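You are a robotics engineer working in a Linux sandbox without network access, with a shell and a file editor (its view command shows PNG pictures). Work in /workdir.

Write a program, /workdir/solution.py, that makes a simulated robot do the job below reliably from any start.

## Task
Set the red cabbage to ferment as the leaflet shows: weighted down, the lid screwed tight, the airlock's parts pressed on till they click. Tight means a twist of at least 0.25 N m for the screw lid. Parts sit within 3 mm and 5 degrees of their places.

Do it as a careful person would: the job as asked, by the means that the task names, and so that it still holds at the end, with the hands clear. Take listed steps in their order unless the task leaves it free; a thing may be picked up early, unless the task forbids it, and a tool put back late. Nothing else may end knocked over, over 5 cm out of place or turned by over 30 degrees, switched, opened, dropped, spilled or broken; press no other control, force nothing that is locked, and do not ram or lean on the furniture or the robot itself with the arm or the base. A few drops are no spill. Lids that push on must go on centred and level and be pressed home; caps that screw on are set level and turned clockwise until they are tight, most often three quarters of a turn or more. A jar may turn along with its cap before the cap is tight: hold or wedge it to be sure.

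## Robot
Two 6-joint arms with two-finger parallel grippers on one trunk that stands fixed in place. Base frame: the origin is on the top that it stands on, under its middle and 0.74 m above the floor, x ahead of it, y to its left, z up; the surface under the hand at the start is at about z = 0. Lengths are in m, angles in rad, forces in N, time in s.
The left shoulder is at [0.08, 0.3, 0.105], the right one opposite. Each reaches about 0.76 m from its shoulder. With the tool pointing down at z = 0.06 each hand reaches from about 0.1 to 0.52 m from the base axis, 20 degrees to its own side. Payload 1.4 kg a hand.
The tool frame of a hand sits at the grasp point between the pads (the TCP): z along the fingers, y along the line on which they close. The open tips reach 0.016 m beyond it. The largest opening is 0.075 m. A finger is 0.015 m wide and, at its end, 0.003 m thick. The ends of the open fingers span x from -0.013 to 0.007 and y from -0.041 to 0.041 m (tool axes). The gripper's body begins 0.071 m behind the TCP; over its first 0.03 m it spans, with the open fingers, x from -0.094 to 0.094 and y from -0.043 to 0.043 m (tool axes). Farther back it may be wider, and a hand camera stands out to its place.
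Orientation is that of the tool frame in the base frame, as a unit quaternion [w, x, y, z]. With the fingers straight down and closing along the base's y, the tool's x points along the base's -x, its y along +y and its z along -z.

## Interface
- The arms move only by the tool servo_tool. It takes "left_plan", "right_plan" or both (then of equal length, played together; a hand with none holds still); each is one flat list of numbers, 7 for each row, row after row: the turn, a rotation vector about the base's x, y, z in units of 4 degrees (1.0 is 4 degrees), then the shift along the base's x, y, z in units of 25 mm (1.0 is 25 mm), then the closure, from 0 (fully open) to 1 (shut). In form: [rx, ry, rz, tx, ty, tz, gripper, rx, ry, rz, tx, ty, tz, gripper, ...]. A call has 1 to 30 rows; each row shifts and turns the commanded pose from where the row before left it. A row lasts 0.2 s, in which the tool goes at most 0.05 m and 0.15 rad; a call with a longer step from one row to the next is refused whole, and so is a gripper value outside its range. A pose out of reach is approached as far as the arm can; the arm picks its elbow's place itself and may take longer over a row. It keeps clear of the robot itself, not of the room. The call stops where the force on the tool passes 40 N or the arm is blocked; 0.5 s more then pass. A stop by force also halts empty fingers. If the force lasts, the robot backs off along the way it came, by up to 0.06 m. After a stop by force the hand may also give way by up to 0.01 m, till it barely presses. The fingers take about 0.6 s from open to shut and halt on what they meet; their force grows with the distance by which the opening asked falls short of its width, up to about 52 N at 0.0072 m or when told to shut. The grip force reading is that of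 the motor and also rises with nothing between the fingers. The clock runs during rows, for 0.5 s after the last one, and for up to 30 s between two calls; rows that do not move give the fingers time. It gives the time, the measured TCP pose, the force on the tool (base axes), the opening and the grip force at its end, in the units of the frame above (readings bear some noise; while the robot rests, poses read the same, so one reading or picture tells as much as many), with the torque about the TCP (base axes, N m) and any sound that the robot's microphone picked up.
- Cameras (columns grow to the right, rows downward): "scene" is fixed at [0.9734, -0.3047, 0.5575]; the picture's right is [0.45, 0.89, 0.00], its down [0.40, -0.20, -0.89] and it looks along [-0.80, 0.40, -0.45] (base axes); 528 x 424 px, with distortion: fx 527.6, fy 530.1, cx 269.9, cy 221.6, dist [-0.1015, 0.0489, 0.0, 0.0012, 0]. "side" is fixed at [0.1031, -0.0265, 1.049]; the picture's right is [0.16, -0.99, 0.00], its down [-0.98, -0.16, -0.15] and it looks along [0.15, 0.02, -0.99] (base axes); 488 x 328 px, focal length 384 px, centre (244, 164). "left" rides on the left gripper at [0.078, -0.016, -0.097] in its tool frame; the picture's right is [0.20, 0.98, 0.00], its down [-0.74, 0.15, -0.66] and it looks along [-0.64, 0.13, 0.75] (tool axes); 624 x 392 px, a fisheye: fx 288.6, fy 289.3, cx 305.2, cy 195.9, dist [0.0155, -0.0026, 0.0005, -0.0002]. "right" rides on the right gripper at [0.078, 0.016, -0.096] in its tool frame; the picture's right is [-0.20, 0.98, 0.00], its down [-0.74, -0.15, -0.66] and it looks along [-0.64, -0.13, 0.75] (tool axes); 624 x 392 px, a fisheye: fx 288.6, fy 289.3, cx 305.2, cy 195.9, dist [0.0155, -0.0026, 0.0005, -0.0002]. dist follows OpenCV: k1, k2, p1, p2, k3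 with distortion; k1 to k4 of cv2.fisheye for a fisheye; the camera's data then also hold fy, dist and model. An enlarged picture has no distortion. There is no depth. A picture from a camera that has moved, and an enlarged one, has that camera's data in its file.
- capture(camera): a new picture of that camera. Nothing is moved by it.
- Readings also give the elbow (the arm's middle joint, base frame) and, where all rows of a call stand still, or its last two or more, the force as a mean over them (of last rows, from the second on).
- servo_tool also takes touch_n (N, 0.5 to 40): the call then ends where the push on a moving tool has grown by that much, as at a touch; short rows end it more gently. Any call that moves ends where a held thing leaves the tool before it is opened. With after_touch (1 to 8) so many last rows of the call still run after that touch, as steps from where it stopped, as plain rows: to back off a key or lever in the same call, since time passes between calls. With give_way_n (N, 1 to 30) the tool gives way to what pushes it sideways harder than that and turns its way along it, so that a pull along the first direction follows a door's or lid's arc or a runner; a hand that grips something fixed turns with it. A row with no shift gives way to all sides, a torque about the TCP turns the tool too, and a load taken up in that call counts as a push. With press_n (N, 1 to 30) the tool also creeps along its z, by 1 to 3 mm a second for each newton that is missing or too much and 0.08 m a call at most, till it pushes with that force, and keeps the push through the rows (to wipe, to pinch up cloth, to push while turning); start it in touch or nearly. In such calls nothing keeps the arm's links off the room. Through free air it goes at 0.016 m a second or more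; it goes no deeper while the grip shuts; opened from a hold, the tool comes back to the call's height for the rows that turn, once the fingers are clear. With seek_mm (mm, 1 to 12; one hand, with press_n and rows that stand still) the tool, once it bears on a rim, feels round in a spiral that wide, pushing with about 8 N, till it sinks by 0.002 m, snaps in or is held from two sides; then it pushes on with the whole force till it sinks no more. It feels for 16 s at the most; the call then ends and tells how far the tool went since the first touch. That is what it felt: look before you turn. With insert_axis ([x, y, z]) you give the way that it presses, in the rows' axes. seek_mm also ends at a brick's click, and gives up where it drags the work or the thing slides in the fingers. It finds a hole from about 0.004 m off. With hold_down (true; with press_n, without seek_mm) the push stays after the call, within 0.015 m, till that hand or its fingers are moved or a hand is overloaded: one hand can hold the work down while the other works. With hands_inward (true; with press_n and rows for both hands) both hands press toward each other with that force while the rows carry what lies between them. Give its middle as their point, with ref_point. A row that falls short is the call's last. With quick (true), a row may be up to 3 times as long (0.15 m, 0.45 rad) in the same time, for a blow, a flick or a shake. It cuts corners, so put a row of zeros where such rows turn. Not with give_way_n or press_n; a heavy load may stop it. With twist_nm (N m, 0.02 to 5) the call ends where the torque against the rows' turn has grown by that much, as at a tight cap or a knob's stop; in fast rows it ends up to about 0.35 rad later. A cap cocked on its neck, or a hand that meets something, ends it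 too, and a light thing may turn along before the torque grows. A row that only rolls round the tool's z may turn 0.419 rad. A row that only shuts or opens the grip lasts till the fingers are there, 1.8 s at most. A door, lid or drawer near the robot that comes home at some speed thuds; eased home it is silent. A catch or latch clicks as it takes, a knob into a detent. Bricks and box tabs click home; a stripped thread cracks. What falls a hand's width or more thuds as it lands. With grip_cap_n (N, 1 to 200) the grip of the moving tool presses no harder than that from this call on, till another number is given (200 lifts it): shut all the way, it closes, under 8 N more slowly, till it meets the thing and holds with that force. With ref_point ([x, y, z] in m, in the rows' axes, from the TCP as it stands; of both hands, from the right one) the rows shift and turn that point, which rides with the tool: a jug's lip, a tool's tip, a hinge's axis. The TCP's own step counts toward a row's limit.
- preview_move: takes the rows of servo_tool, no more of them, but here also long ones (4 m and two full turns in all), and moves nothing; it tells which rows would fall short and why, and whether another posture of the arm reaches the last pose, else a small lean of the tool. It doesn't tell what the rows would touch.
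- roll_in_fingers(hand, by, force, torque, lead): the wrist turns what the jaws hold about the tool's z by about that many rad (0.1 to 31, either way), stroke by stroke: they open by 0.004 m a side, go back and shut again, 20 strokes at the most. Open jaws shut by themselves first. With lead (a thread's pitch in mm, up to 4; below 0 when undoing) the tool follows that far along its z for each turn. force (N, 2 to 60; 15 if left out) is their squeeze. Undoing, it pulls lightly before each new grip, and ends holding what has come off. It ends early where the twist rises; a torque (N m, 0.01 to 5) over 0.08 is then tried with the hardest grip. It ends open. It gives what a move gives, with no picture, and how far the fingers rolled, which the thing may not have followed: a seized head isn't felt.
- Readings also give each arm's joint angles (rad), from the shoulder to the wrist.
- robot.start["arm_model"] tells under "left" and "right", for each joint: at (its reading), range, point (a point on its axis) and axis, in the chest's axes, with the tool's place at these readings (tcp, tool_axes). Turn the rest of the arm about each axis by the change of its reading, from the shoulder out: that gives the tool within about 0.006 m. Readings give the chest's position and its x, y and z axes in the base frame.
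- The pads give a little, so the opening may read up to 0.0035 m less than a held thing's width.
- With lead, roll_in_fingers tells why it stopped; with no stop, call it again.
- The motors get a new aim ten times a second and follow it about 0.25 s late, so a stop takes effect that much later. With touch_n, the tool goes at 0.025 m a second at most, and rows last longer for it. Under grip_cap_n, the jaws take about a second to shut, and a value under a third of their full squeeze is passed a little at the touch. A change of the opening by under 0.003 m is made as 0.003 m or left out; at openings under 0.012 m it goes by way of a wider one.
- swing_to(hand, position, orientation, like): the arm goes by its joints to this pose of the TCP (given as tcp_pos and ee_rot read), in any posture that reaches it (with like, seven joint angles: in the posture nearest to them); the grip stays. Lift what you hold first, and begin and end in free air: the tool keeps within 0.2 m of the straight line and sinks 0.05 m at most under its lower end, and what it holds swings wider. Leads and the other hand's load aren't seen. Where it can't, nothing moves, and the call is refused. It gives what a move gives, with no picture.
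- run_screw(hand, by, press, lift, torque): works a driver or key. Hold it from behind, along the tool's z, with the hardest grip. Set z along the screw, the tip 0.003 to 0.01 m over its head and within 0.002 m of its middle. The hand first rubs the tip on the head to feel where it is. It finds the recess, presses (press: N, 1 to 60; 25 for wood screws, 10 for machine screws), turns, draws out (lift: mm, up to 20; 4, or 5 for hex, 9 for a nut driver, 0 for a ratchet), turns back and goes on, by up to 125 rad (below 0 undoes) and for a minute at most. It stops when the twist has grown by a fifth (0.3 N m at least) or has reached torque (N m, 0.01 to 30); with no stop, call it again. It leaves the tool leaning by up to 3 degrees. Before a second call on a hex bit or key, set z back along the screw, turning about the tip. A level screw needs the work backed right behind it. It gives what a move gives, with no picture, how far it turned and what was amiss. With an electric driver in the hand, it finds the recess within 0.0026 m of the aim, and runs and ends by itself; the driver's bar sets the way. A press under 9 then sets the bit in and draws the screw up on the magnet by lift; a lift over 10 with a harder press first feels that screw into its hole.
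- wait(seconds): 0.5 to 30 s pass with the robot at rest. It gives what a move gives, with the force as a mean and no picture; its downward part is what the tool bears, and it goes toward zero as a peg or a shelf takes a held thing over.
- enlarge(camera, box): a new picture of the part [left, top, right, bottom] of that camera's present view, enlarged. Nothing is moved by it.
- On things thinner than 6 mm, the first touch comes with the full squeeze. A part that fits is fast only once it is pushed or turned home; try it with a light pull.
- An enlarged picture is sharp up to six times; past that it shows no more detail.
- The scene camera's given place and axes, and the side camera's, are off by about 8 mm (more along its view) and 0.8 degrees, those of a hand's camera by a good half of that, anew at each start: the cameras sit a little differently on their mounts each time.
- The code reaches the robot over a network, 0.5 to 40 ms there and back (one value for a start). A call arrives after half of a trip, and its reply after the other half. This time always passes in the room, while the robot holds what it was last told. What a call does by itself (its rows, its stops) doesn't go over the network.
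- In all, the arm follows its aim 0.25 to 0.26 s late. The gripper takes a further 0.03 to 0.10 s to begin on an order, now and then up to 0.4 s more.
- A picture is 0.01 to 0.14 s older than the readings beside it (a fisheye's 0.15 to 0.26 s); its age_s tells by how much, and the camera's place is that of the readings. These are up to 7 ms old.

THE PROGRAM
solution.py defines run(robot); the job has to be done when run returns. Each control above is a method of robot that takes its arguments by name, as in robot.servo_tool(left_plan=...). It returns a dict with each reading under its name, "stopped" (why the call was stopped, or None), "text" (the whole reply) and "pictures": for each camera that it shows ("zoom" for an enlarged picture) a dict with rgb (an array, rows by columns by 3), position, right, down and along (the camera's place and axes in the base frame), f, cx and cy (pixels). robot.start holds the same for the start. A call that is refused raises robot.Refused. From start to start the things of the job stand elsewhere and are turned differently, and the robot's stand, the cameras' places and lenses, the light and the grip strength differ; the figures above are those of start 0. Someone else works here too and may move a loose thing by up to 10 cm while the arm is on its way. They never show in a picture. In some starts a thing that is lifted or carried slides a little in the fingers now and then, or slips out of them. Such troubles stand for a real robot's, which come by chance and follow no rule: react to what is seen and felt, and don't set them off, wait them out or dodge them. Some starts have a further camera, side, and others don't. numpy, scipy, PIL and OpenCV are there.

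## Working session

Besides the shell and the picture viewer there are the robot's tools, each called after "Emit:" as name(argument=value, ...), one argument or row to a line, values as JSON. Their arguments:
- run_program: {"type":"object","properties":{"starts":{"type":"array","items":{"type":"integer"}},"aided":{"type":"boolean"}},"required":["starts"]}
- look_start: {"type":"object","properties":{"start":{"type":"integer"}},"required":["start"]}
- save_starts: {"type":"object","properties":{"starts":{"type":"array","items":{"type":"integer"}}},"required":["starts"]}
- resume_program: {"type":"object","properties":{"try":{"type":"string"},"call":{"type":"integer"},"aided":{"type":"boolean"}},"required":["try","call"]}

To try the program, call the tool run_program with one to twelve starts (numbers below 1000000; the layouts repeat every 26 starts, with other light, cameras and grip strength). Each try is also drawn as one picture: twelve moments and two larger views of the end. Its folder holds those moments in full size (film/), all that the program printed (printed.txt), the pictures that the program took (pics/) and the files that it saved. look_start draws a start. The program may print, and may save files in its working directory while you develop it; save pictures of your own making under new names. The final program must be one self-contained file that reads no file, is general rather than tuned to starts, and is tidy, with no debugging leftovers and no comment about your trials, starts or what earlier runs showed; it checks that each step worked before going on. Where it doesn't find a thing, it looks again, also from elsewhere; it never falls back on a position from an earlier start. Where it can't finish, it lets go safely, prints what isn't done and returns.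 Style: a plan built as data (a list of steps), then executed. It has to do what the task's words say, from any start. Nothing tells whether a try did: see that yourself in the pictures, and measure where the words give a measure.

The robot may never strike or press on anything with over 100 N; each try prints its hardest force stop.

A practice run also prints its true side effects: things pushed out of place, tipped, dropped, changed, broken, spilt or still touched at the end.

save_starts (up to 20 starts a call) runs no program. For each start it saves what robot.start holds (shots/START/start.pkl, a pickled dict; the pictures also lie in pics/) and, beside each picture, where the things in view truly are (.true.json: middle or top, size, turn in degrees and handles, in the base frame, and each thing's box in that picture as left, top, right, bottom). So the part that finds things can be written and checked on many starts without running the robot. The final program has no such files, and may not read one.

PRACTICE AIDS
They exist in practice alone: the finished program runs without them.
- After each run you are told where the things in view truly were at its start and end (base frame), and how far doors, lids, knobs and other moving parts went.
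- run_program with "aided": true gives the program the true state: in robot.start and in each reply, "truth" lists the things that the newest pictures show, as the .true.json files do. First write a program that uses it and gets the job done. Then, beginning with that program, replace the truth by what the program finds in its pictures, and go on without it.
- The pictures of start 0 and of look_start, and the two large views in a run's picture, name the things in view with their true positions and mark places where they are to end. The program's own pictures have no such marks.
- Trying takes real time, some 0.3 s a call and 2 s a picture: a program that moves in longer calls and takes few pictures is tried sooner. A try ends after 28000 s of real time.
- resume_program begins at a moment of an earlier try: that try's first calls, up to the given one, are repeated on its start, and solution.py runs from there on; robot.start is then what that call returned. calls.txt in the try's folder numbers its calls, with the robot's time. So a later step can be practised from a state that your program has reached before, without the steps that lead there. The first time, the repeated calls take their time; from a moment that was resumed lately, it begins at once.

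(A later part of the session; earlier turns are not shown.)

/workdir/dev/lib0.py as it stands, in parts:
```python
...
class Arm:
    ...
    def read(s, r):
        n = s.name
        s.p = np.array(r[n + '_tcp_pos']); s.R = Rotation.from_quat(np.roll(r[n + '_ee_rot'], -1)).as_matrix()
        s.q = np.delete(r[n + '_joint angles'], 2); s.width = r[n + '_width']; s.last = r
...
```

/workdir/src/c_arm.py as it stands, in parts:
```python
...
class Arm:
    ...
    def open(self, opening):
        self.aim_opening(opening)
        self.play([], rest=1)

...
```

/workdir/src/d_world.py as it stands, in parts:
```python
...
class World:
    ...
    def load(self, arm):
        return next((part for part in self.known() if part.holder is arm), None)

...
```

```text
truly, at the start (base frame, m): red cabbage jar middle [0.362, 0.07, 0.092], turned -90.0 degrees; press plate middle [0.437, 0.186, 0.034], turned -90.0 degrees; stoneware weight middle [0.453, 0.294, 0.02], turned -90.0 degrees; stoneware weight middle [0.368, 0.293, 0.02], turned -90.0 degrees; silicone gasket middle [0.287, 0.185, 0.017], turned -90.0 degrees; month ring middle [0.276, 0.295, 0.017], turned -90.0 degrees; airlock float middle [0.338, -0.23, 0.028], turned -90.0 degrees; screw lid middle [0.433, -0.183, 0.034], turned -90.0 degrees; rubber bung middle [0.259, -0.154, 0.039], turned -90.0 degrees; airlock cup middle [0.259, -0.211, 0.056], turned -90.0 degrees; airlock cap middle [0.333, -0.149, 0.018], turned -90.0 degrees; airlock block middle [0.259, -0.184, 0.026], turned -90.0 degrees; blue t-shirt middle [0.299, -0.478, 0.044], its own corners (two of the hem, then the upper outer ends) [[0.308, -0.572, 0.003], [0.281, -0.468, 0.002], [0.428, -0.559, 0.012], [0.24, -0.547, 0.001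]], the middle of its top edge [0.332, -0.368, 0.005], 12% lying open; beech work board middle [0.362, 0.038, 0.006], turned -90.0 degrees; folded blue t-shirt middle [0.617, -0.461, 0.009], turned -1.0 degrees; folded blue t-shirt middle [0.622, -0.478, 0.029], turned 1.0 degrees
truly, at the end (base frame, m): red cabbage jar middle [0.362, 0.07, 0.092], turned -90.0 degrees; press plate middle [0.445, 0.184, 0.034], turned -90.0 degrees; stoneware weight middle [0.453, 0.294, 0.02], turned -90.0 degrees; stoneware weight middle [0.372, 0.294, 0.02], turned -90.0 degrees; silicone gasket middle [0.295, 0.174, 0.017], turned -84.0 degrees; month ring middle [0.274, 0.297, 0.017], turned -90.0 degrees; airlock float middle [0.354, -0.227, 0.028], turned -87.0 degrees; screw lid middle [0.362, 0.07, 0.187], turned -45.0 degrees; rubber bung middle [0.286, -0.026, 0.025], turned 72.0 degrees; airlock cup middle [0.489, -0.09, 0.029], turned -37.0 degrees; airlock cap middle [0.333, -0.112, 0.018], turned -65.0 degrees; airlock block middle [0.263, -0.183, 0.026], turned -88.0 degrees; blue t-shirt middle [0.299, -0.478, 0.044], its own corners (two of the hem, then the upper outer ends) [[0.308, -0.572, 0.003], [0.281, -0.468, 0.002], [0.428, -0.559, 0.012], [0.24, -0.547, 0.001]], the middle of its top edge [0.332, -0.368, 0.005], 12% lying open; beech work board middle [0.362, 0.038, 0.006], turned -90.0 degrees; cabbage leaflet middle [0.612, 0.038, 0.133], turned -91.0 degrees; folded blue t-shirt middle [0.622, -0.478, 0.029], turned 1.0 degrees
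------------------------------------------------------------------------------------------------------------------------------------------------------------------------------------------------------------------------------------------------------------------------------------------------------------------------------------------------------------------------------------------------------------------------------------------------------------------------------------------------------------------------------------------------------------------------------------------------------------------------------------------------------------------------------------------------------------------------------------------------------------------------------------------------------------------------------------------------------------------------------------------------------------------------------------------------------------------------------------------------------------------------------------------------------------------------------------------------------------------------------------------------------------------------------------------------------------------------------------------------------------------------------------------------------------------------------------------------------------------------------------------------------------------------------------------------------------------------------------------------------------------------------------------------------------------------------------------------------------------------------------------------------------------------------------------------------------------------------------------------------------------------------------------------------------------------------------------------------------------------------------------------------------------------------------------------------------------------------------------------------------------------------------------------------------------------------------------------------------------------------------------------------------------------------------------------------------------------------------------------------------------------------------------------------------------------------------------------------------------------------------------------------------------------------------------------------------------------------------------------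---------------------------------------------------------------------------------------------------

start 3: the program ran to its end; ended at 381 s after 286 calls; force stops 0; side effects: none; picture: runs/026_start3/film.png
truly, at the start (base frame, m): red cabbage jar middle [0.257, 0.047, 0.092], turned -89.0 degrees; press plate middle [0.331, 0.163, 0.034], turned -89.0 degrees; stoneware weight middle [0.347, 0.271, 0.02], turned -89.0 degrees; stoneware weight middle [0.262, 0.27, 0.02], turned -89.0 degrees; silicone gasket middle [0.181, 0.161, 0.017], turned -89.0 degrees; month ring middle [0.17, 0.271, 0.017], turned -89.0 degrees; airlock float middle [0.236, -0.253, 0.028], turned -89.0 degrees; screw lid middle [0.33, -0.206, 0.034], turned -89.0 degrees; rubber bung middle [0.156, -0.178, 0.039], turned -89.0 degrees; airlock cup middle [0.157, -0.235, 0.056], turned -89.0 degrees; airlock cap middle [0.23, -0.172, 0.018], turned -89.0 degrees; airlock block middle [0.156, -0.208, 0.026], turned -89.0 degrees; blue t-shirt middle [0.249, -0.528, 0.044], its own corners (two of the hem, then the upper outer ends) [[0.258, -0.622, 0.003], [0.231, -0.518, 0.002], [0.378, -0.609, 0.012], [0.19, -0.597, 0.001]], the middle of its top edge [0.282, -0.418, 0.005], 12% lying open; cabbage leaflet middle [0.553, 0.035, 0.133], turned -99.0 degrees; folded blue t-shirt middle [0.567, -0.511, 0.009], turned -1.0 degrees; folded blue t-shirt middle [0.572, -0.528, 0.029], turned 1.0 degrees
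truly, at the end (base frame, m): red cabbage jar middle [0.257, 0.047, 0.092], turned -89.0 degrees; press plate middle [0.339, 0.158, 0.034], turned -89.0 degrees; stoneware weight middle [0.347, 0.271, 0.02], turned -89.0 degrees; stoneware weight middle [0.26, 0.264, 0.02], turned -92.0 degrees; silicone gasket middle [0.195, 0.151, 0.017], turned -86.0 degrees; month ring middle [0.337, 0.161, 0.022], turned -108.0 degrees; airlock float middle [0.241, -0.272, 0.022], turned -41.0 degrees; screw lid middle [0.257, 0.047, 0.187], turned 14.0 degrees; rubber bung middle [0.156, -0.177, 0.045], turned -115.0 degrees; airlock cup middle [0.288, -0.129, 0.029], turned -109.0 degrees; airlock cap middle [0.221, -0.159, 0.018], turned -97.0 degrees; airlock block middle [0.158, -0.205, 0.026], turned -89.0 degrees; blue t-shirt middle [0.249, -0.528, 0.044], its own corners (two of the hem, then the upper outer ends) [[0.258, -0.622, 0.003], [0.231, -0.518, 0.002], [0.378, -0.609, 0.012], [0.19, -0.597, 0.001]], the middle of its top edge [0.282, -0.418, 0.005], 12% lying open; cabbage leaflet middle [0.553, 0.035, 0.133], turned -99.0 degrees; beech work board middle [0.258, 0.015, 0.006], turned -89.0 degrees; folded blue t-shirt middle [0.572, -0.528, 0.029], turned 1.0 degrees
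------------------------------------------------------------------------------------------------------------------------------------------------------------------------------------------------------------------------------------------------------------------------------------------------------------------------------------------------------------------------------------------------------------------------------------------------------------------------------------------------------------------------------------------------------------------------------------------------------------------------------------------------------------------------------------------------------------------------------------------------------------------------------------------------------------------------------------------------------------------------------------------------------------------------------------------------------------------------------------------------------------------------------------------------------------------------------------------------------------------------------------------------------------------------------------------------------------------------------------------------------------------------------------------------------------------------------------------------------------------------------------------------------------------------------------------------------------------------------------------------------------------------------------------------------------------------------------------------------------------------------------------------------------------------------------------------------------------------------------------------------------------------------------------------------------------------------------------------------------------------------------------------------------------------------------------------------------------------------------------------------------------------------------------------------------------------------------------------------------------------------------------------------------------------------------------------------------------------------------------------------------------------------------------------------------------------------------------------------------------------------------------------------------------------------------------------------------------------------------------------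---------------------------------------------------------------------------------------------------

start 4: the program ran to its end; ended at 339 s after 226 calls; force stops 0; side effects: none; picture: runs/026_start4/film.png
truly, at the start (base frame, m): red cabbage jar middle [0.343, 0.088, 0.092], turned -87.0 degrees; press plate middle [0.412, 0.207, 0.034], turned -87.0 degrees; stoneware weight middle [0.423, 0.316, 0.02], turned -87.0 degrees; stoneware weight middle [0.338, 0.311, 0.02], turned -87.0 degrees; silicone gasket middle [0.262, 0.199, 0.017], turned -87.0 degrees; month ring middle [0.246, 0.308, 0.017], turned -87.0 degrees; airlock float middle [0.334, -0.213, 0.028], turned -87.0 degrees; screw lid middle [0.427, -0.162, 0.034], turned -87.0 degrees; rubber bung middle [0.251, -0.141, 0.039], turned -87.0 degrees; airlock cup middle [0.254, -0.198, 0.056], turned -87.0 degrees; airlock cap middle [0.325, -0.132, 0.018], turned -87.0 degrees; airlock block middle [0.253, -0.171, 0.026], turned -87.0 degrees; blue t-shirt middle [0.299, -0.478, 0.044], its own corners (two of the hem, then the upper outer ends) [[0.308, -0.572, 0.003], [0.281, -0.468, 0.002], [0.428, -0.559, 0.012], [0.24, -0.547, 0.001]], the middle of its top edge [0.332, -0.368, 0.005], 12% lying open; beech work board middle [0.345, 0.056, 0.006], turned -87.0 degrees; folded blue t-shirt middle [0.617, -0.461, 0.009], turned -1.0 degrees; folded blue t-shirt middle [0.622, -0.478, 0.029], turned 1.0 degrees
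truly, at the end (base frame, m): red cabbage jar middle [0.343, 0.088, 0.092], turned -87.0 degrees; press plate middle [0.502, 0.162, 0.029], turned -100.0 degrees; stoneware weight middle [0.423, 0.316, 0.02], turned -87.0 degrees; stoneware weight middle [0.357, 0.236, 0.02], turned -101.0 degrees; silicone gasket middle [0.274, 0.194, 0.017], turned -83.0 degrees; month ring middle [0.304, 0.284, 0.017], turned -89.0 degrees; airlock float middle [0.351, -0.206, 0.028], turned -86.0 degrees; screw lid middle [0.343, 0.088, 0.187], turned -41.0 degrees; rubber bung middle [0.287, 0.026, 0.025], turned 92.0 degrees; airlock cup middle [0.252, -0.28, 0.037], turned 84.0 degrees; airlock cap middle [0.325, -0.132, 0.018], turned -87.0 degrees; airlock block middle [0.257, -0.168, 0.026], turned -86.0 degrees; blue t-shirt middle [0.299, -0.478, 0.044], its own corners (two of the hem, then the upper outer ends) [[0.308, -0.572, 0.003], [0.281, -0.468, 0.002], [0.428, -0.559, 0.012], [0.24, -0.547, 0.001]], the middle of its top edge [0.332, -0.368, 0.005], 12% lying open; beech work board middle [0.345, 0.056, 0.006], turned -87.0 degrees; folded blue t-shirt middle [0.622, -0.478, 0.029], turned 1.0 degrees; folded blue t-shirt middle [0.617, -0.461, 0.009], turned -1.0 degrees
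------------------------------------------------------------------------------------------------------------------------------------------------------------------------------------------------------------------------------------------------------------------------------------------------------------------------------------------------------------------------------------------------------------------------------------------------------------------------------------------------------------------------------------------------------------------------------------------------------------------------------------------------------------------------------------------------------------------------------------------------------------------------------------------------------------------------------------------------------------------------------------------------------------------------------------------------------------------------------------------------------------------------------------------------------------------------------------------------------------------------------------------------------------------------------------------------------------------------------------------------------------------------------------------------------------------------------------------------------------------------------------------------------------------------------------------------------------------------------------------------------------------------------------------------------------------------------------------------------------------------------------------------------------------------------------------------------------------------------------------------------------------------------------------------------------------------------------------------------------------------------------------------------------------------------------------------------------------------------------------------------------------------------------------------------------------------------------------------------------------------------------------------------------------------------------------------------------------------------------------------------------------------------------------------------------------------------------------------------------------------------------------------------------------------------------------------------------------------------------------------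---------------------------------------------------------------------------------------------------

start 5: the program ran to its end; ended at 301 s after 212 calls; force stops 0; side effects: none; picture: runs/026_start5/film.png
truly, at the start (base frame, m): red cabbage jar middle [0.329, 0.058, 0.092], turned -90.0 degrees; press plate middle [0.404, 0.173, 0.034], turned -90.0 degrees; stoneware weight middle [0.422, 0.281, 0.02], turned -90.0 degrees; stoneware weight middle [0.337, 0.281, 0.02], turned -90.0 degrees; silicone gasket middle [0.254, 0.173, 0.017], turned -90.0 degrees; month ring middle [0.245, 0.283, 0.017], turned -90.0 degrees; airlock float middle [0.302, -0.242, 0.028], turned -90.0 degrees; screw lid middle [0.397, -0.196, 0.034], turned -90.0 degrees; rubber bung middle [0.224, -0.166, 0.039], turned -90.0 degrees; airlock cup middle [0.223, -0.223, 0.056], turned -90.0 degrees; airlock cap middle [0.298, -0.161, 0.018], turned -90.0 degrees; airlock block middle [0.223, -0.196, 0.026], turned -90.0 degrees; blue t-shirt middle [0.299, -0.528, 0.044], its own corners (two of the hem, then the upper outer ends) [[0.308, -0.622, 0.003], [0.281, -0.518, 0.002], [0.428, -0.609, 0.012], [0.24, -0.597, 0.001]], the middle of its top edge [0.332, -0.418, 0.005], 12% lying open; beech work board middle [0.328, 0.026, 0.006], turned -90.0 degrees; folded blue t-shirt middle [0.617, -0.511, 0.009], turned -1.0 degrees; folded blue t-shirt middle [0.622, -0.528, 0.029], turned 1.0 degrees
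truly, at the end (base frame, m): red cabbage jar middle [0.329, 0.058, 0.092], turned -90.0 degrees; press plate middle [0.412, 0.169, 0.034], turned -90.0 degrees; stoneware weight middle [0.422, 0.281, 0.02], turned -90.0 degrees; stoneware weight middle [0.333, 0.28, 0.02], turned -90.0 degrees; silicone gasket middle [0.283, 0.187, 0.017], turned -82.0 degrees; month ring middle [0.285, 0.206, 0.023], turned -110.0 degrees; airlock float middle [0.312, -0.216, 0.028], turned -85.0 degrees; screw lid middle [0.329, 0.058, 0.187], turned -44.0 degrees; rubber bung middle [0.241, -0.059, 0.025], turned 140.0 degrees; airlock cup middle [0.43, -0.137, 0.029], turned 131.0 degrees; airlock cap middle [0.295, -0.153, 0.018], turned -98.0 degrees; airlock block middle [0.227, -0.19, 0.026], turned -91.0 degrees; blue t-shirt middle [0.299, -0.528, 0.044], its own corners (two of the hem, then the upper outer ends) [[0.308, -0.622, 0.003], [0.281, -0.518, 0.002], [0.428, -0.609, 0.012], [0.24, -0.597, 0.001]], the middle of its top edge [0.332, -0.418, 0.005], 12% lying open; beech work board middle [0.329, 0.026, 0.006], turned -90.0 degrees; cabbage leaflet middle [0.623, 0.035, 0.133], turned -83.0 degrees; folded blue t-shirt middle [0.622, -0.528, 0.029], turned 1.0 degrees
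------------------------------------------------------------------------------------------------------------------------------------------------------------------------------------------------------------------------------------------------------------------------------------------------------------------------------------------------------------------------------------------------------------------------------------------------------------------------------------------------------------------------------------------------------------------------------------------------------------------------------------------------------------------------------------------------------------------------------------------------------------------------------------------------------------------------------------------------------------------------------------------------------------------------------------------------------------------------------------------------------------------------------------------------------------------------------------------------------------------------------------------------------------------------------------------------------------------------------------------------------------------------------------------------------------------------------------------------------------------------------------------------------------------------------------------------------------------------------------------------------------------------------------------------------------------------------------------------------------------------------------------------------------------------------------------------------------------------------------------------------------------------------------------------------------------------------------------------------------------------------------------------------------------------------------------------------------------------------------------------------------------------------------------------------------------------------------------------------------------------------------------------------------------------------------------------------------------------------------------------------------------------------------------------------------------------------------------------------------------------------------------------------------------------------------------------------------------------------------------------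---------------------------------------------------------------------------------------------------

start 6: the program ran to its end; ended at 314 s after 320 calls; force stops 0; side effects: none; picture: runs/026_start6/film.png
truly, at the start (base frame, m): red cabbage jar middle [0.334, 0.078, 0.092], turned -89.0 degrees; press plate middle [0.407, 0.194, 0.034], turned -89.0 degrees; stoneware weight middle [0.422, 0.302, 0.02], turned -89.0 degrees; stoneware weight middle [0.337, 0.301, 0.02], turned -89.0 degrees; silicone gasket middle [0.257, 0.192, 0.017], turned -89.0 degrees; month ring middle [0.245, 0.301, 0.017], turned -89.0 degrees; airlock float middle [0.313, -0.223, 0.028], turned -89.0 degrees; screw lid middle [0.407, -0.175, 0.034], turned -89.0 degrees; rubber bung middle [0.233, -0.148, 0.039], turned -89.0 degrees; airlock cup middle [0.234, -0.205, 0.056], turned -89.0 degrees; airlock cap middle [0.307, -0.142, 0.018], turned -89.0 degrees; blue t-shirt middle [0.299, -0.478, 0.044], its own corners (two of the hem, then the upper outer ends) [[0.308, -0.572, 0.003], [0.281, -0.468, 0.002], [0.428, -0.559, 0.012], [0.24, -0.547, 0.001]], the middle of its top edge [0.332, -0.368, 0.005], 12% lying open; airlock block middle [0.233, -0.178, 0.026], turned -89.0 degrees; beech work board middle [0.334, 0.046, 0.006], turned -89.0 degrees; folded blue t-shirt middle [0.617, -0.461, 0.009], turned -1.0 degrees; folded blue t-shirt middle [0.622, -0.478, 0.029], turned 1.0 degrees
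truly, at the end (base frame, m): red cabbage jar middle [0.334, 0.077, 0.092], turned -89.0 degrees; press plate middle [0.418, 0.191, 0.034], turned -88.0 degrees; stoneware weight middle [0.422, 0.302, 0.02], turned -89.0 degrees; stoneware weight middle [0.35, 0.169, 0.02], turned -113.0 degrees; silicone gasket middle [0.27, 0.188, 0.017], turned -82.0 degrees; month ring middle [0.268, 0.269, 0.017], turned -99.0 degrees; airlock float middle [0.332, -0.27, 0.011], turned 6.0 degrees; screw lid middle [0.334, 0.077, 0.187], turned -42.0 degrees; rubber bung middle [0.277, -0.169, 0.025], turned -165.0 degrees; airlock cup middle [0.283, -0.211, 0.029], turned 25.0 degrees; airlock cap middle [0.333, -0.169, 0.018], turned -97.0 degrees; airlock block middle [0.236, -0.174, 0.026], turned -89.0 degrees; blue t-shirt middle [0.299, -0.478, 0.044], its own corners (two of the hem, then the upper outer ends) [[0.308, -0.572, 0.003], [0.281, -0.468, 0.002], [0.428, -0.559, 0.012], [0.24, -0.547, 0.001]], the middle of its top edge [0.332, -0.368, 0.005], 12% lying open; beech work board middle [0.334, 0.045, 0.006], turned -89.0 degrees; cabbage leaflet middle [0.605, 0.036, 0.133], turned -87.0 degrees; folded blue t-shirt middle [0.622, -0.478, 0.029], turned 1.0 degrees
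------------------------------------------------------------------------------------------------------------------------------------------------------------------------------------------------------------------------------------------------------------------------------------------------------------------------------------------------------------------------------------------------------------------------------------------------------------------------------------------------------------------------------------------------------------------------------------------------------------------------------------------------------------------------------------------------------------------------------------------------------------------------------------------------------------------------------------------------------------------------------------------------------------------------------------------------------------------------------------------------------------------------------------------------------------------------------------------------------------------------------------------------------------------------------------------------------------------------------------------------------------------------------------------------------------------------------------------------------------------------------------------------------------------------------------------------------------------------------------------------------------------------------------------------------------------------------------------------------------------------------------------------------------------------------------------------------------------------------------------------------------------------------------------------------------------------------------------------------------------------------------------------------------------------------------------------------------------------------------------------------------------------------------------------------------------------------------------------------------------------------------------------------------------------------------------------------------------------------------------------------------------------------------------------------------------------------------------------------------------------------------------------------------------------------------------------------------------------------------------------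---------------------------------------------------------------------------------------------------

start 7: the program ran to its end; ended at 320 s after 209 calls; force stops 0; side effects: none; picture: runs/026_start7/film.png
truly, at the start (base frame, m): red cabbage jar middle [0.308, 0.053, 0.092], turned -88.0 degrees; press plate middle [0.378, 0.171, 0.034], turned -88.0 degrees; stoneware weight middle [0.391, 0.28, 0.02], turned -88.0 degrees; stoneware weight middle [0.306, 0.276, 0.02], turned -88.0 degrees; silicone gasket middle [0.228, 0.165, 0.017], turned -88.0 degrees; month ring middle [0.214, 0.275, 0.017], turned -88.0 degrees; airlock float middle [0.295, -0.247, 0.028], turned -88.0 degrees; screw lid middle [0.388, -0.198, 0.034], turned -88.0 degrees; rubber bung middle [0.213, -0.175, 0.039], turned -88.0 degrees; airlock cup middle [0.215, -0.232, 0.056], turned -88.0 degrees; airlock cap middle [0.287, -0.167, 0.018], turned -88.0 degrees; airlock block middle [0.214, -0.205, 0.026], turned -88.0 degrees; blue t-shirt middle [0.299, -0.528, 0.044], its own corners (two of the hem, then the upper outer ends) [[0.308, -0.622, 0.003], [0.281, -0.518, 0.002], [0.428, -0.609, 0.012], [0.24, -0.597, 0.001]], the middle of its top edge [0.332, -0.418, 0.005], 12% lying open; beech work board middle [0.309, 0.021, 0.006], turned -88.0 degrees; folded blue t-shirt middle [0.617, -0.511, 0.009], turned -1.0 degrees; folded blue t-shirt middle [0.622, -0.528, 0.029], turned 1.0 degrees
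truly, at the end (base frame, m): red cabbage jar middle [0.308, 0.053, 0.092], turned -87.0 degrees; press plate middle [0.365, 0.148, 0.034], turned -92.0 degrees; stoneware weight middle [0.391, 0.28, 0.02], turned -88.0 degrees; stoneware weight middle [0.344, 0.222, 0.02], turned -89.0 degrees; silicone gasket middle [0.237, 0.158, 0.017], turned -84.0 degrees; month ring middle [0.24, 0.252, 0.017], turned -102.0 degrees; airlock float middle [0.293, -0.234, 0.028], turned -86.0 degrees; screw lid middle [0.308, 0.053, 0.187], turned 12.0 degrees; rubber bung middle [0.276, -0.013, 0.023], turned 13.0 degrees; airlock cup middle [0.168, -0.376, 0.017], turned 169.0 degrees; airlock cap middle [0.288, -0.161, 0.018], turned -87.0 degrees; airlock block middle [0.216, -0.201, 0.026], turned -87.0 degrees; blue t-shirt middle [0.299, -0.528, 0.044], its own corners (two of the hem, then the upper outer ends) [[0.308, -0.622, 0.003], [0.281, -0.518, 0.002], [0.428, -0.609, 0.012], [0.24, -0.597, 0.001]], the middle of its top edge [0.332, -0.418, 0.005], 12% lying open; beech work board middle [0.309, 0.021, 0.006], turned -88.0 degrees; cabbage leaflet middle [0.613, 0.024, 0.133], turned -85.0 degrees; folded blue t-shirt middle [0.622, -0.528, 0.029], turned 1.0 degrees
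------------------------------------------------------------------------------------------------------------------------------------------------------------------------------------------------------------------------------------------------------------------------------------------------------------------------------------------------------------------------------------------------------------------------------------------------------------------------------------------------------------------------------------------------------------------------------------------------------------------------------------------------------------------------------------------------------------------------------------------------------------------------------------------------------------------------------------------------------------------------------------------------------------------------------------------------------------------------------------------------------------------------------------------------------------------------------------------------------------------------------------------------------------------------------------------------------------------------------------------------------------------------------------------------------------------------------------------------------------------------------------------------------------------------------------------------------------------------------------------------------------------------------------------------------------------------------------------------------------------------------------------------------------------------------------------------------------------------------------------------------------------------------------------------------------------------------------------------------------------------------------------------------------------------------------------------------------------------------------------------------------------------------------------------------------------------------------------------------------------------------------------------------------------------------------------------------------------------------------------------------------------------------------------------------------------------------------------------------------------------------------------------------------------------------------------------------------------------------------------------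---------------------------------------------------------------------------------------------------

start 8: the program ran to its end; ended at 357 s after 242 calls; force stops 0; side effects: none; picture: runs/026_start8/film.png
truly, at the start (base frame, m): red cabbage jar middle [0.28, 0.054, 0.092], turned -92.0 degrees; press plate middle [0.36, 0.166, 0.034], turned -92.0 degrees; stoneware weight middle [0.381, 0.274, 0.02], turned -92.0 degrees; stoneware weight middle [0.296, 0.277, 0.02], turned -92.0 degrees; silicone gasket middle [0.21, 0.172, 0.017], turned -92.0 degrees; month ring middle [0.204, 0.282, 0.017], turned -92.0 degrees; airlock float middle [0.244, -0.245, 0.028], turned -92.0 degrees; screw lid middle [0.341, -0.202, 0.034], turned -92.0 degrees; rubber bung middle [0.168, -0.166, 0.039], turned -92.0 degrees; airlock cup middle [0.166, -0.223, 0.056], turned -92.0 degrees; airlock cap middle [0.242, -0.164, 0.018], turned -92.0 degrees; airlock block middle [0.167, -0.196, 0.026], turned -92.0 degrees; blue t-shirt middle [0.249, -0.528, 0.044], its own corners (two of the hem, then the upper outer ends) [[0.258, -0.622, 0.003], [0.231, -0.518, 0.002], [0.378, -0.609, 0.012], [0.19, -0.597, 0.001]], the middle of its top edge [0.282, -0.418, 0.005], 12% lying open; cabbage leaflet middle [0.553, 0.032, 0.133], turned -87.0 degrees; folded blue t-shirt middle [0.567, -0.511, 0.009], turned -1.0 degrees; folded blue t-shirt middle [0.572, -0.528, 0.029], turned 1.0 degrees
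truly, at the end (base frame, m): red cabbage jar middle [0.28, 0.054, 0.092], turned -92.0 degrees; press plate middle [0.348, 0.173, 0.03], turned 34.0 degrees; stoneware weight middle [0.381, 0.274, 0.02], turned -92.0 degrees; stoneware weight middle [0.3, 0.274, 0.02], turned -93.0 degrees; silicone gasket middle [0.221, 0.166, 0.017], turned -90.0 degrees; month ring middle [0.267, 0.165, 0.026], turned -139.0 degrees; airlock float middle [0.256, -0.242, 0.028], turned -98.0 degrees; screw lid middle [0.28, 0.054, 0.187], turned -28.0 degrees; rubber bung middle [0.168, -0.164, 0.039], turned -135.0 degrees; airlock cup middle [0.31, -0.243, 0.029], turned -40.0 degrees; airlock cap middle [0.241, -0.147, 0.018], turned -111.0 degrees; airlock block middle [0.168, -0.194, 0.026], turned -92.0 degrees; blue t-shirt middle [0.249, -0.528, 0.044], its own corners (two of the hem, then the upper outer ends) [[0.258, -0.622, 0.003], [0.231, -0.518, 0.002], [0.378, -0.609, 0.012], [0.19, -0.597, 0.001]], the middle of its top edge [0.282, -0.418, 0.005], 12% lying open; beech work board middle [0.279, 0.022, 0.006], turned -92.0 degrees; cabbage leaflet middle [0.553, 0.032, 0.133], turned -87.0 degrees; folded blue t-shirt middle [0.572, -0.528, 0.029], turned 1.0 degrees
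------------------------------------------------------------------------------------------------------------------------------------------------------------------------------------------------------------------------------------------------------------------------------------------------------------------------------------------------------------------------------------------------------------------------------------------------------------------------------------------------------------------------------------------------------------------------------------------------------------------------------------------------------------------------------------------------------------------------------------------------------------------------------------------------------------------------------------------------------------------------------------------------------------------------------------------------------------------------------------------------------------------------------------------------------------------------------------------------------------------------------------------------------------------------------------------------------------------------------------------------------------------------------------------------------------------------------------------------------------------------------------------------------------------------------------------------------------------------------------------------------------------------------------------------------------------------------------------------------------------------------------------------------------------------------------------------------------------------------------------------------------------------------------------------------------------------------------------------------------------------------------------------------------------------------------------------------------------------------------------------------------------------------------------------------------------------------------------------------------------------------------------------------------------------------------------------------------------------------------------------------------------------------------------------------------------------------------------------------------------------------------------------------------------------------------------------------------------------------------------------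---------------------------------------------------------------------------------------------------

start 9: the program ran to its end; ended at 289 s after 194 calls; force stops 0; side effects: none; picture: runs/026_start9/film.png
truly, at the start (base frame, m): red cabbage jar middle [0.344, 0.059, 0.092], turned -87.0 degrees; press plate middle [0.413, 0.177, 0.034], turned -87.0 degrees; stoneware weight middle [0.425, 0.286, 0.02], turned -87.0 degrees; stoneware weight middle [0.34, 0.282, 0.02], turned -87.0 degrees; silicone gasket middle [0.263, 0.17, 0.017], turned -87.0 degrees; month ring middle [0.248, 0.28, 0.017], turned -87.0 degrees; airlock float middle [0.332, -0.242, 0.028], turned -87.0 degrees; screw lid middle [0.425, -0.192, 0.034], turned -87.0 degrees; rubber bung middle [0.25, -0.17, 0.039], turned -87.0 degrees; airlock cup middle [0.252, -0.226, 0.056], turned -87.0 degrees; airlock cap middle [0.324, -0.161, 0.018], turned -87.0 degrees; airlock block middle [0.251, -0.199, 0.026], turned -87.0 degrees; blue t-shirt middle [0.299, -0.528, 0.044], its own corners (two of the hem, then the upper outer ends) [[0.308, -0.622, 0.003], [0.281, -0.518, 0.002], [0.428, -0.609, 0.012], [0.24, -0.597, 0.001]], the middle of its top edge [0.332, -0.418, 0.005], 12% lying open; beech work board middle [0.345, 0.027, 0.006], turned -87.0 degrees; folded blue t-shirt middle [0.617, -0.511, 0.009], turned -1.0 degrees; folded blue t-shirt middle [0.622, -0.528, 0.029], turned 1.0 degrees
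truly, at the end (base frame, m): red cabbage jar middle [0.343, 0.059, 0.092], turned -87.0 degrees; press plate middle [0.415, 0.173, 0.034], turned -88.0 degrees; stoneware weight middle [0.425, 0.286, 0.02], turned -87.0 degrees; stoneware weight middle [0.344, 0.263, 0.02], turned -91.0 degrees; silicone gasket middle [0.272, 0.167, 0.017], turned -83.0 degrees; month ring middle [0.327, 0.162, 0.024], turned -120.0 degrees; airlock float middle [0.337, -0.244, 0.028], turned -89.0 degrees; screw lid middle [0.343, 0.059, 0.187], turned -40.0 degrees; rubber bung middle [0.253, -0.167, 0.039], turned -90.0 degrees; airlock cup middle [0.33, -0.04, 0.029], turned -19.0 degrees; airlock cap middle [0.321, -0.167, 0.018], turned -83.0 degrees; airlock block middle [0.255, -0.196, 0.026], turned -87.0 degrees; blue t-shirt middle [0.299, -0.528, 0.044], its own corners (two of the hem, then the upper outer ends) [[0.308, -0.622, 0.003], [0.281, -0.518, 0.002], [0.428, -0.609, 0.012], [0.24, -0.597, 0.001]], the middle of its top edge [0.332, -0.418, 0.005], 12% lying open; beech work board middle [0.345, 0.027, 0.006], turned -87.0 degrees; cabbage leaflet middle [0.641, -0.024, 0.133], turned -92.0 degrees; folded blue t-shirt middle [0.622, -0.528, 0.029], turned 1.0 degrees
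------------------------------------------------------------------------------------------------------------------------------------------------------------------------------------------------------------------------------------------------------------------------------------------------------------------------------------------------------------------------------------------------------------------------------------------------------------------------------------------------------------------------------------------------------------------------------------------------------------------------------------------------------------------------------------------------------------------------------------------------------------------------------------------------------------------------------------------------------------------------------------------------------------------------------------------------------------------------------------------------------------------------------------------------------------------------------------------------------------------------------------------------------------------------------------------------------------------------------------------------------------------------------------------------------------------------------------------------------------------------------------------------------------------------------------------------------------------------------------------------------------------------------------------------------------------------------------------------------------------------------------------------------------------------------------------------------------------------------------------------------------------------------------------------------------------------------------------------------------------------------------------------------------------------------------------------------------------------------------------------------------------------------------------------------------------------------------------------------------------------------------------------------------------------------------------------------------------------------------------------------------------------------------------------------------------------------------------------------------------------------------------------------------------------------------------------------------------------------------------------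---------------------------------------------------------------------------------------------------

start 11: the program ran to its end; ended at 305 s after 205 calls; force stops 0; side effects: none; picture: runs/026_start11/film.png
truly, at the start (base frame, m): red cabbage jar middle [0.306, 0.081, 0.092], turned -91.0 degrees; press plate middle [0.383, 0.195, 0.034], turned -91.0 degrees; stoneware weight middle [0.401, 0.303, 0.02], turned -91.0 degrees; stoneware weight middle [0.316, 0.304, 0.02], turned -91.0 degrees; silicone gasket middle [0.233, 0.197, 0.017], turned -91.0 degrees; month ring middle [0.224, 0.307, 0.017], turned -91.0 degrees; airlock float middle [0.277, -0.219, 0.028], turned -91.0 degrees; screw lid middle [0.372, -0.174, 0.034], turned -91.0 degrees; rubber bung middle [0.199, -0.141, 0.039], turned -91.0 degrees; airlock cup middle [0.198, -0.198, 0.056], turned -91.0 degrees; airlock cap middle [0.273, -0.138, 0.018], turned -91.0 degrees; blue t-shirt middle [0.299, -0.478, 0.044], its own corners (two of the hem, then the upper outer ends) [[0.308, -0.572, 0.003], [0.281, -0.468, 0.002], [0.428, -0.559, 0.012], [0.24, -0.547, 0.001]], the middle of its top edge [0.332, -0.368, 0.005], 12% lying open; airlock block middle [0.198, -0.171, 0.026], turned -91.0 degrees; cabbage leaflet middle [0.584, 0.097, 0.133], turned -90.0 degrees; beech work board middle [0.306, 0.049, 0.006], turned -91.0 degrees; folded blue t-shirt middle [0.617, -0.461, 0.009], turned -1.0 degrees
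truly, at the end (base frame, m): red cabbage jar middle [0.306, 0.081, 0.092], turned -91.0 degrees; press plate middle [0.37, 0.184, 0.034], turned -93.0 degrees; stoneware weight middle [0.401, 0.303, 0.02], turned -91.0 degrees; stoneware weight middle [0.32, 0.306, 0.02], turned -91.0 degrees; silicone gasket middle [0.231, 0.197, 0.017], turned -110.0 degrees; month ring middle [0.229, 0.307, 0.017], turned -92.0 degrees; airlock float middle [0.289, -0.215, 0.028], turned -92.0 degrees; screw lid middle [0.306, 0.081, 0.187], turned -43.0 degrees; rubber bung middle [0.278, 0.021, 0.026], turned -50.0 degrees; airlock cup middle [0.394, -0.131, 0.029], turned 129.0 degrees; airlock cap middle [0.264, -0.126, 0.018], turned -101.0 degrees; blue t-shirt middle [0.299, -0.478, 0.044], its own corners (two of the hem, then the upper outer ends) [[0.308, -0.572, 0.003], [0.281, -0.468, 0.002], [0.428, -0.559, 0.012], [0.24, -0.547, 0.001]], the middle of its top edge [0.332, -0.368, 0.005], 12% lying open; airlock block middle [0.201, -0.167, 0.026], turned -90.0 degrees; beech work board middle [0.306, 0.049, 0.006], turned -91.0 degrees; cabbage leaflet middle [0.584, 0.097, 0.133], turned -90.0 degrees; folded blue t-shirt middle [0.622, -0.478, 0.029], turned 1.0 degrees
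------------------------------------------------------------------------------------------------------------------------------------------------------------------------------------------------------------------------------------------------------------------------------------------------------------------------------------------------------------------------------------------------------------------------------------------------------------------------------------------------------------------------------------------------------------------------------------------------------------------------------------------------------------------------------------------------------------------------------------------------------------------------------------------------------------------------------------------------------------------------------------------------------------------------------------------------------------------------------------------------------------------------------------------------------------------------------------------------------------------------------------------------------------------------------------------------------------------------------------------------------------------------------------------------------------------------------------------------------------------------------------------------------------------------------------------------------------------------------------------------------------------------------------------------------------------------------------------------------------------------------------------------------------------------------------------------------------------------------------------------------------------------------------------------------------------------------------------------------------------------------------------------------------------------------------------------------------------------------------------------------------------------------------------------------------------------------------------------------------------------------------------------------------------------------------------------------------------------------------------------------------------------------------------------------------------------------------------------------------------------------------------------------------------------------------------------------------------------------------------------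---------------------------------------------------------------------------------------------------

start 12: the program ran to its end; ended at 327 s after 238 calls; force stops 0; side effects: none; picture: runs/026_start12/film.png
truly, at the start (base frame, m): red cabbage jar middle [0.27, 0.05, 0.092], turned -86.0 degrees; press plate middle [0.337, 0.169, 0.034], turned -86.0 degrees; stoneware weight middle [0.347, 0.278, 0.02], turned -86.0 degrees; stoneware weight middle [0.263, 0.273, 0.02], turned -86.0 degrees; silicone gasket middle [0.188, 0.16, 0.017], turned -86.0 degrees; month ring middle [0.171, 0.269, 0.017], turned -86.0 degrees; airlock float middle [0.264, -0.251, 0.028], turned -86.0 degrees; screw lid middle [0.356, -0.199, 0.034], turned -86.0 degrees; rubber bung middle [0.181, -0.181, 0.039], turned -86.0 degrees; airlock cup middle [0.184, -0.237, 0.056], turned -86.0 degrees; airlock cap middle [0.254, -0.171, 0.018], turned -86.0 degrees; airlock block middle [0.183, -0.211, 0.026], turned -86.0 degrees; blue t-shirt middle [0.249, -0.528, 0.044], its own corners (two of the hem, then the upper outer ends) [[0.258, -0.622, 0.003], [0.231, -0.518, 0.002], [0.378, -0.609, 0.012], [0.19, -0.597, 0.001]], the middle of its top edge [0.282, -0.418, 0.005], 12% lying open; cabbage leaflet middle [0.579, -0.069, 0.133], turned -88.0 degrees; folded blue t-shirt middle [0.567, -0.511, 0.009], turned -1.0 degrees; folded blue t-shirt middle [0.572, -0.528, 0.029], turned 1.0 degrees
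truly, at the end (base frame, m): red cabbage jar middle [0.27, 0.049, 0.092], turned -86.0 degrees; press plate middle [0.345, 0.165, 0.034], turned -86.0 degrees; stoneware weight middle [0.347, 0.278, 0.02], turned -86.0 degrees; stoneware weight middle [0.272, 0.272, 0.02], turned -86.0 degrees; silicone gasket middle [0.188, 0.156, 0.017], turned -87.0 degrees; month ring middle [0.19, 0.234, 0.017], turned -86.0 degrees; airlock float middle [0.315, -0.078, 0.023], turned -4.0 degrees; screw lid middle [0.27, 0.049, 0.187], turned 16.0 degrees; rubber bung middle [0.182, -0.177, 0.049], turned -79.0 degrees; airlock cup middle [0.242, -0.16, 0.029], turned -14.0 degrees; airlock cap middle [0.296, -0.171, 0.018], turned -65.0 degrees; airlock block middle [0.185, -0.206, 0.026], turned -86.0 degrees; blue t-shirt middle [0.249, -0.528, 0.044], its own corners (two of the hem, then the upper outer ends) [[0.258, -0.622, 0.003], [0.231, -0.518, 0.002], [0.378, -0.609, 0.012], [0.19, -0.597, 0.001]], the middle of its top edge [0.282, -0.418, 0.005], 12% lying open; cabbage leaflet middle [0.579, -0.069, 0.133], turned -88.0 degrees; beech work board middle [0.272, 0.018, 0.006], turned -86.0 degrees; folded blue t-shirt middle [0.572, -0.528, 0.029], turned 1.0 degrees
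------------------------------------------------------------------------------------------------------------------------------------------------------------------------------------------------------------------------------------------------------------------------------------------------------------------------------------------------------------------------------------------------------------------------------------------------------------------------------------------------------------------------------------------------------------------------------------------------------------------------------------------------------------------------------------------------------------------------------------------------------------------------------------------------------------------------------------------------------------------------------------------------------------------------------------------------------------------------------------------------------------------------------------------------------------------------------------------------------------------------------------------------------------------------------------------------------------------------------------------------------------------------------------------------------------------------------------------------------------------------------------------------------------------------------------------------------------------------------------------------------------------------------------------------------------------------------------------------------------------------------------------------------------------------------------------------------------------------------------------------------------------------------------------------------------------------------------------------------------------------------------------------------------------------------------------------------------------------------------------------------------------------------------------------------------------------------------------------------------------------------------------------------------------------------------------------------------------------------------------------------------------------------------------------------------------------------------------------------------------------------------------------------------------------------------------------------------------------------------------------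---------------------------------------------------------------------------------------------------
```

```bash
cd /workdir; cat > dev/land.py <<'E'
import pickle,glob,re,sys
for d in sorted(glob.glob(f'/workdir/runs/{sys.argv[1]}*')):
    T={}
    for n,name,k,r in pickle.load(open(d+'/calls.pkl','rb')):
        for t in r.get('truth') or []: T[t['name'].split()[-1]]=t
    txt=open(d+'/printed.txt').read(); K=dict(re.findall(r'T drop (\w+)(?: \d)? (\d+) ',txt))
    print(d[-3:],' '.join(f"{k}(k{K.get(k)} t{T[k]['tilt']} z{T[k]['centre'][2]*1e3:.0f})" for k in ('plate','gasket','ring','bung','cup','float','cap')), txt.count('left the tool'), 'leant' in txt)
E
python3 dev/land.py 026; grep -h "^the \|^no hand\|^there\|^stopped" runs/026*/printed.txt | cut -c1-90 | sort | uniq -c
```

```text
rt0 plate(k6 t0 z34) gasket(k6 t0 z17) ring(k10 t0 z17) bung(k14 t0 z25) cup(k13 t90 z17) float(k8 t90 z23) cap(k16 t0 z18) 0 False
rt1 plate(k7 t0 z34) gasket(k4 t9 z24) ring(k8 t0 z17) bung(k7 t47 z48) cup(k3 t90 z17) float(k17 t90 z23) cap(k17 t0 z18) 0 False
t11 plate(k10 t0 z34) gasket(k11 t0 z17) ring(k6 t0 z17) bung(k17 t34 z26) cup(k19 t90 z29) float(k3 t0 z28) cap(k14 t0 z18) 0 False
t12 plate(k6 t0 z34) gasket(k10 t0 z17) ring(k6 t0 z17) bung(k8 t65 z49) cup(k14 t90 z29) float(k19 t90 z23) cap(k8 t0 z18) 0 False
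rt2 plate(k6 t0 z34) gasket(k10 t0 z17) ring(k10 t0 z17) bung(k17 t180 z25) cup(k19 t91 z29) float(k5 t0 z28) cap(k19 t0 z18) 0 False
rt3 plate(k4 t0 z34) gasket(k4 t0 z17) ring(k9 t0 z22) bung(k4 t28 z45) cup(k19 t90 z29) float(k6 t89 z22) cap(k11 t0 z18) 0 False
rt4 plate(k8 t10 z29) gasket(k3 t0 z17) ring(k12 t0 z17) bung(k19 t180 z25) cup(k8 t180 z37) float(k3 t0 z28) cap(kNone t0 z18) 0 False
rt5 plate(k5 t0 z34) gasket(k8 t0 z17) ring(k16 t14 z23) bung(k16 t180 z25) cup(k18 t90 z29) float(k15 t0 z28) cap(k9 t0 z18) 2 False
rt6 plate(k6 t0 z34) gasket(k6 t0 z17) ring(k13 t0 z17) bung(k9 t180 z25) cup(k14 t90 z29) float(k10 t90 z11) cap(k11 t0 z18) 0 False
rt7 plate(k11 t0 z34) gasket(k6 t0 z17) ring(k14 t0 z17) bung(k18 t71 z23) cup(k4 t90 z17) float(k16 t0 z28) cap(k7 t0 z18) 0 False
rt8 plate(k19 t138 z30) gasket(k3 t0 z17) ring(k19 t21 z26) bung(k10 t0 z39) cup(k14 t90 z29) float(k4 t0 z28) cap(k13 t0 z18) 0 False
rt9 plate(k8 t0 z34) gasket(k6 t0 z17) ring(k17 t16 z24) bung(k4 t0 z39) cup(k18 t90 z29) float(k10 t0 z28) cap(k11 t0 z18) 0 False
      5 the cap is not where it was
      1 the float is not where it was
     12 the lid sits askew on the jar
      2 the plate has been moved
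      1 the ring has been moved
      2 the ring is not where it was
      1 the ring lay awkwardly and had to be moved first
      2 the weight 1 is not where it was
```

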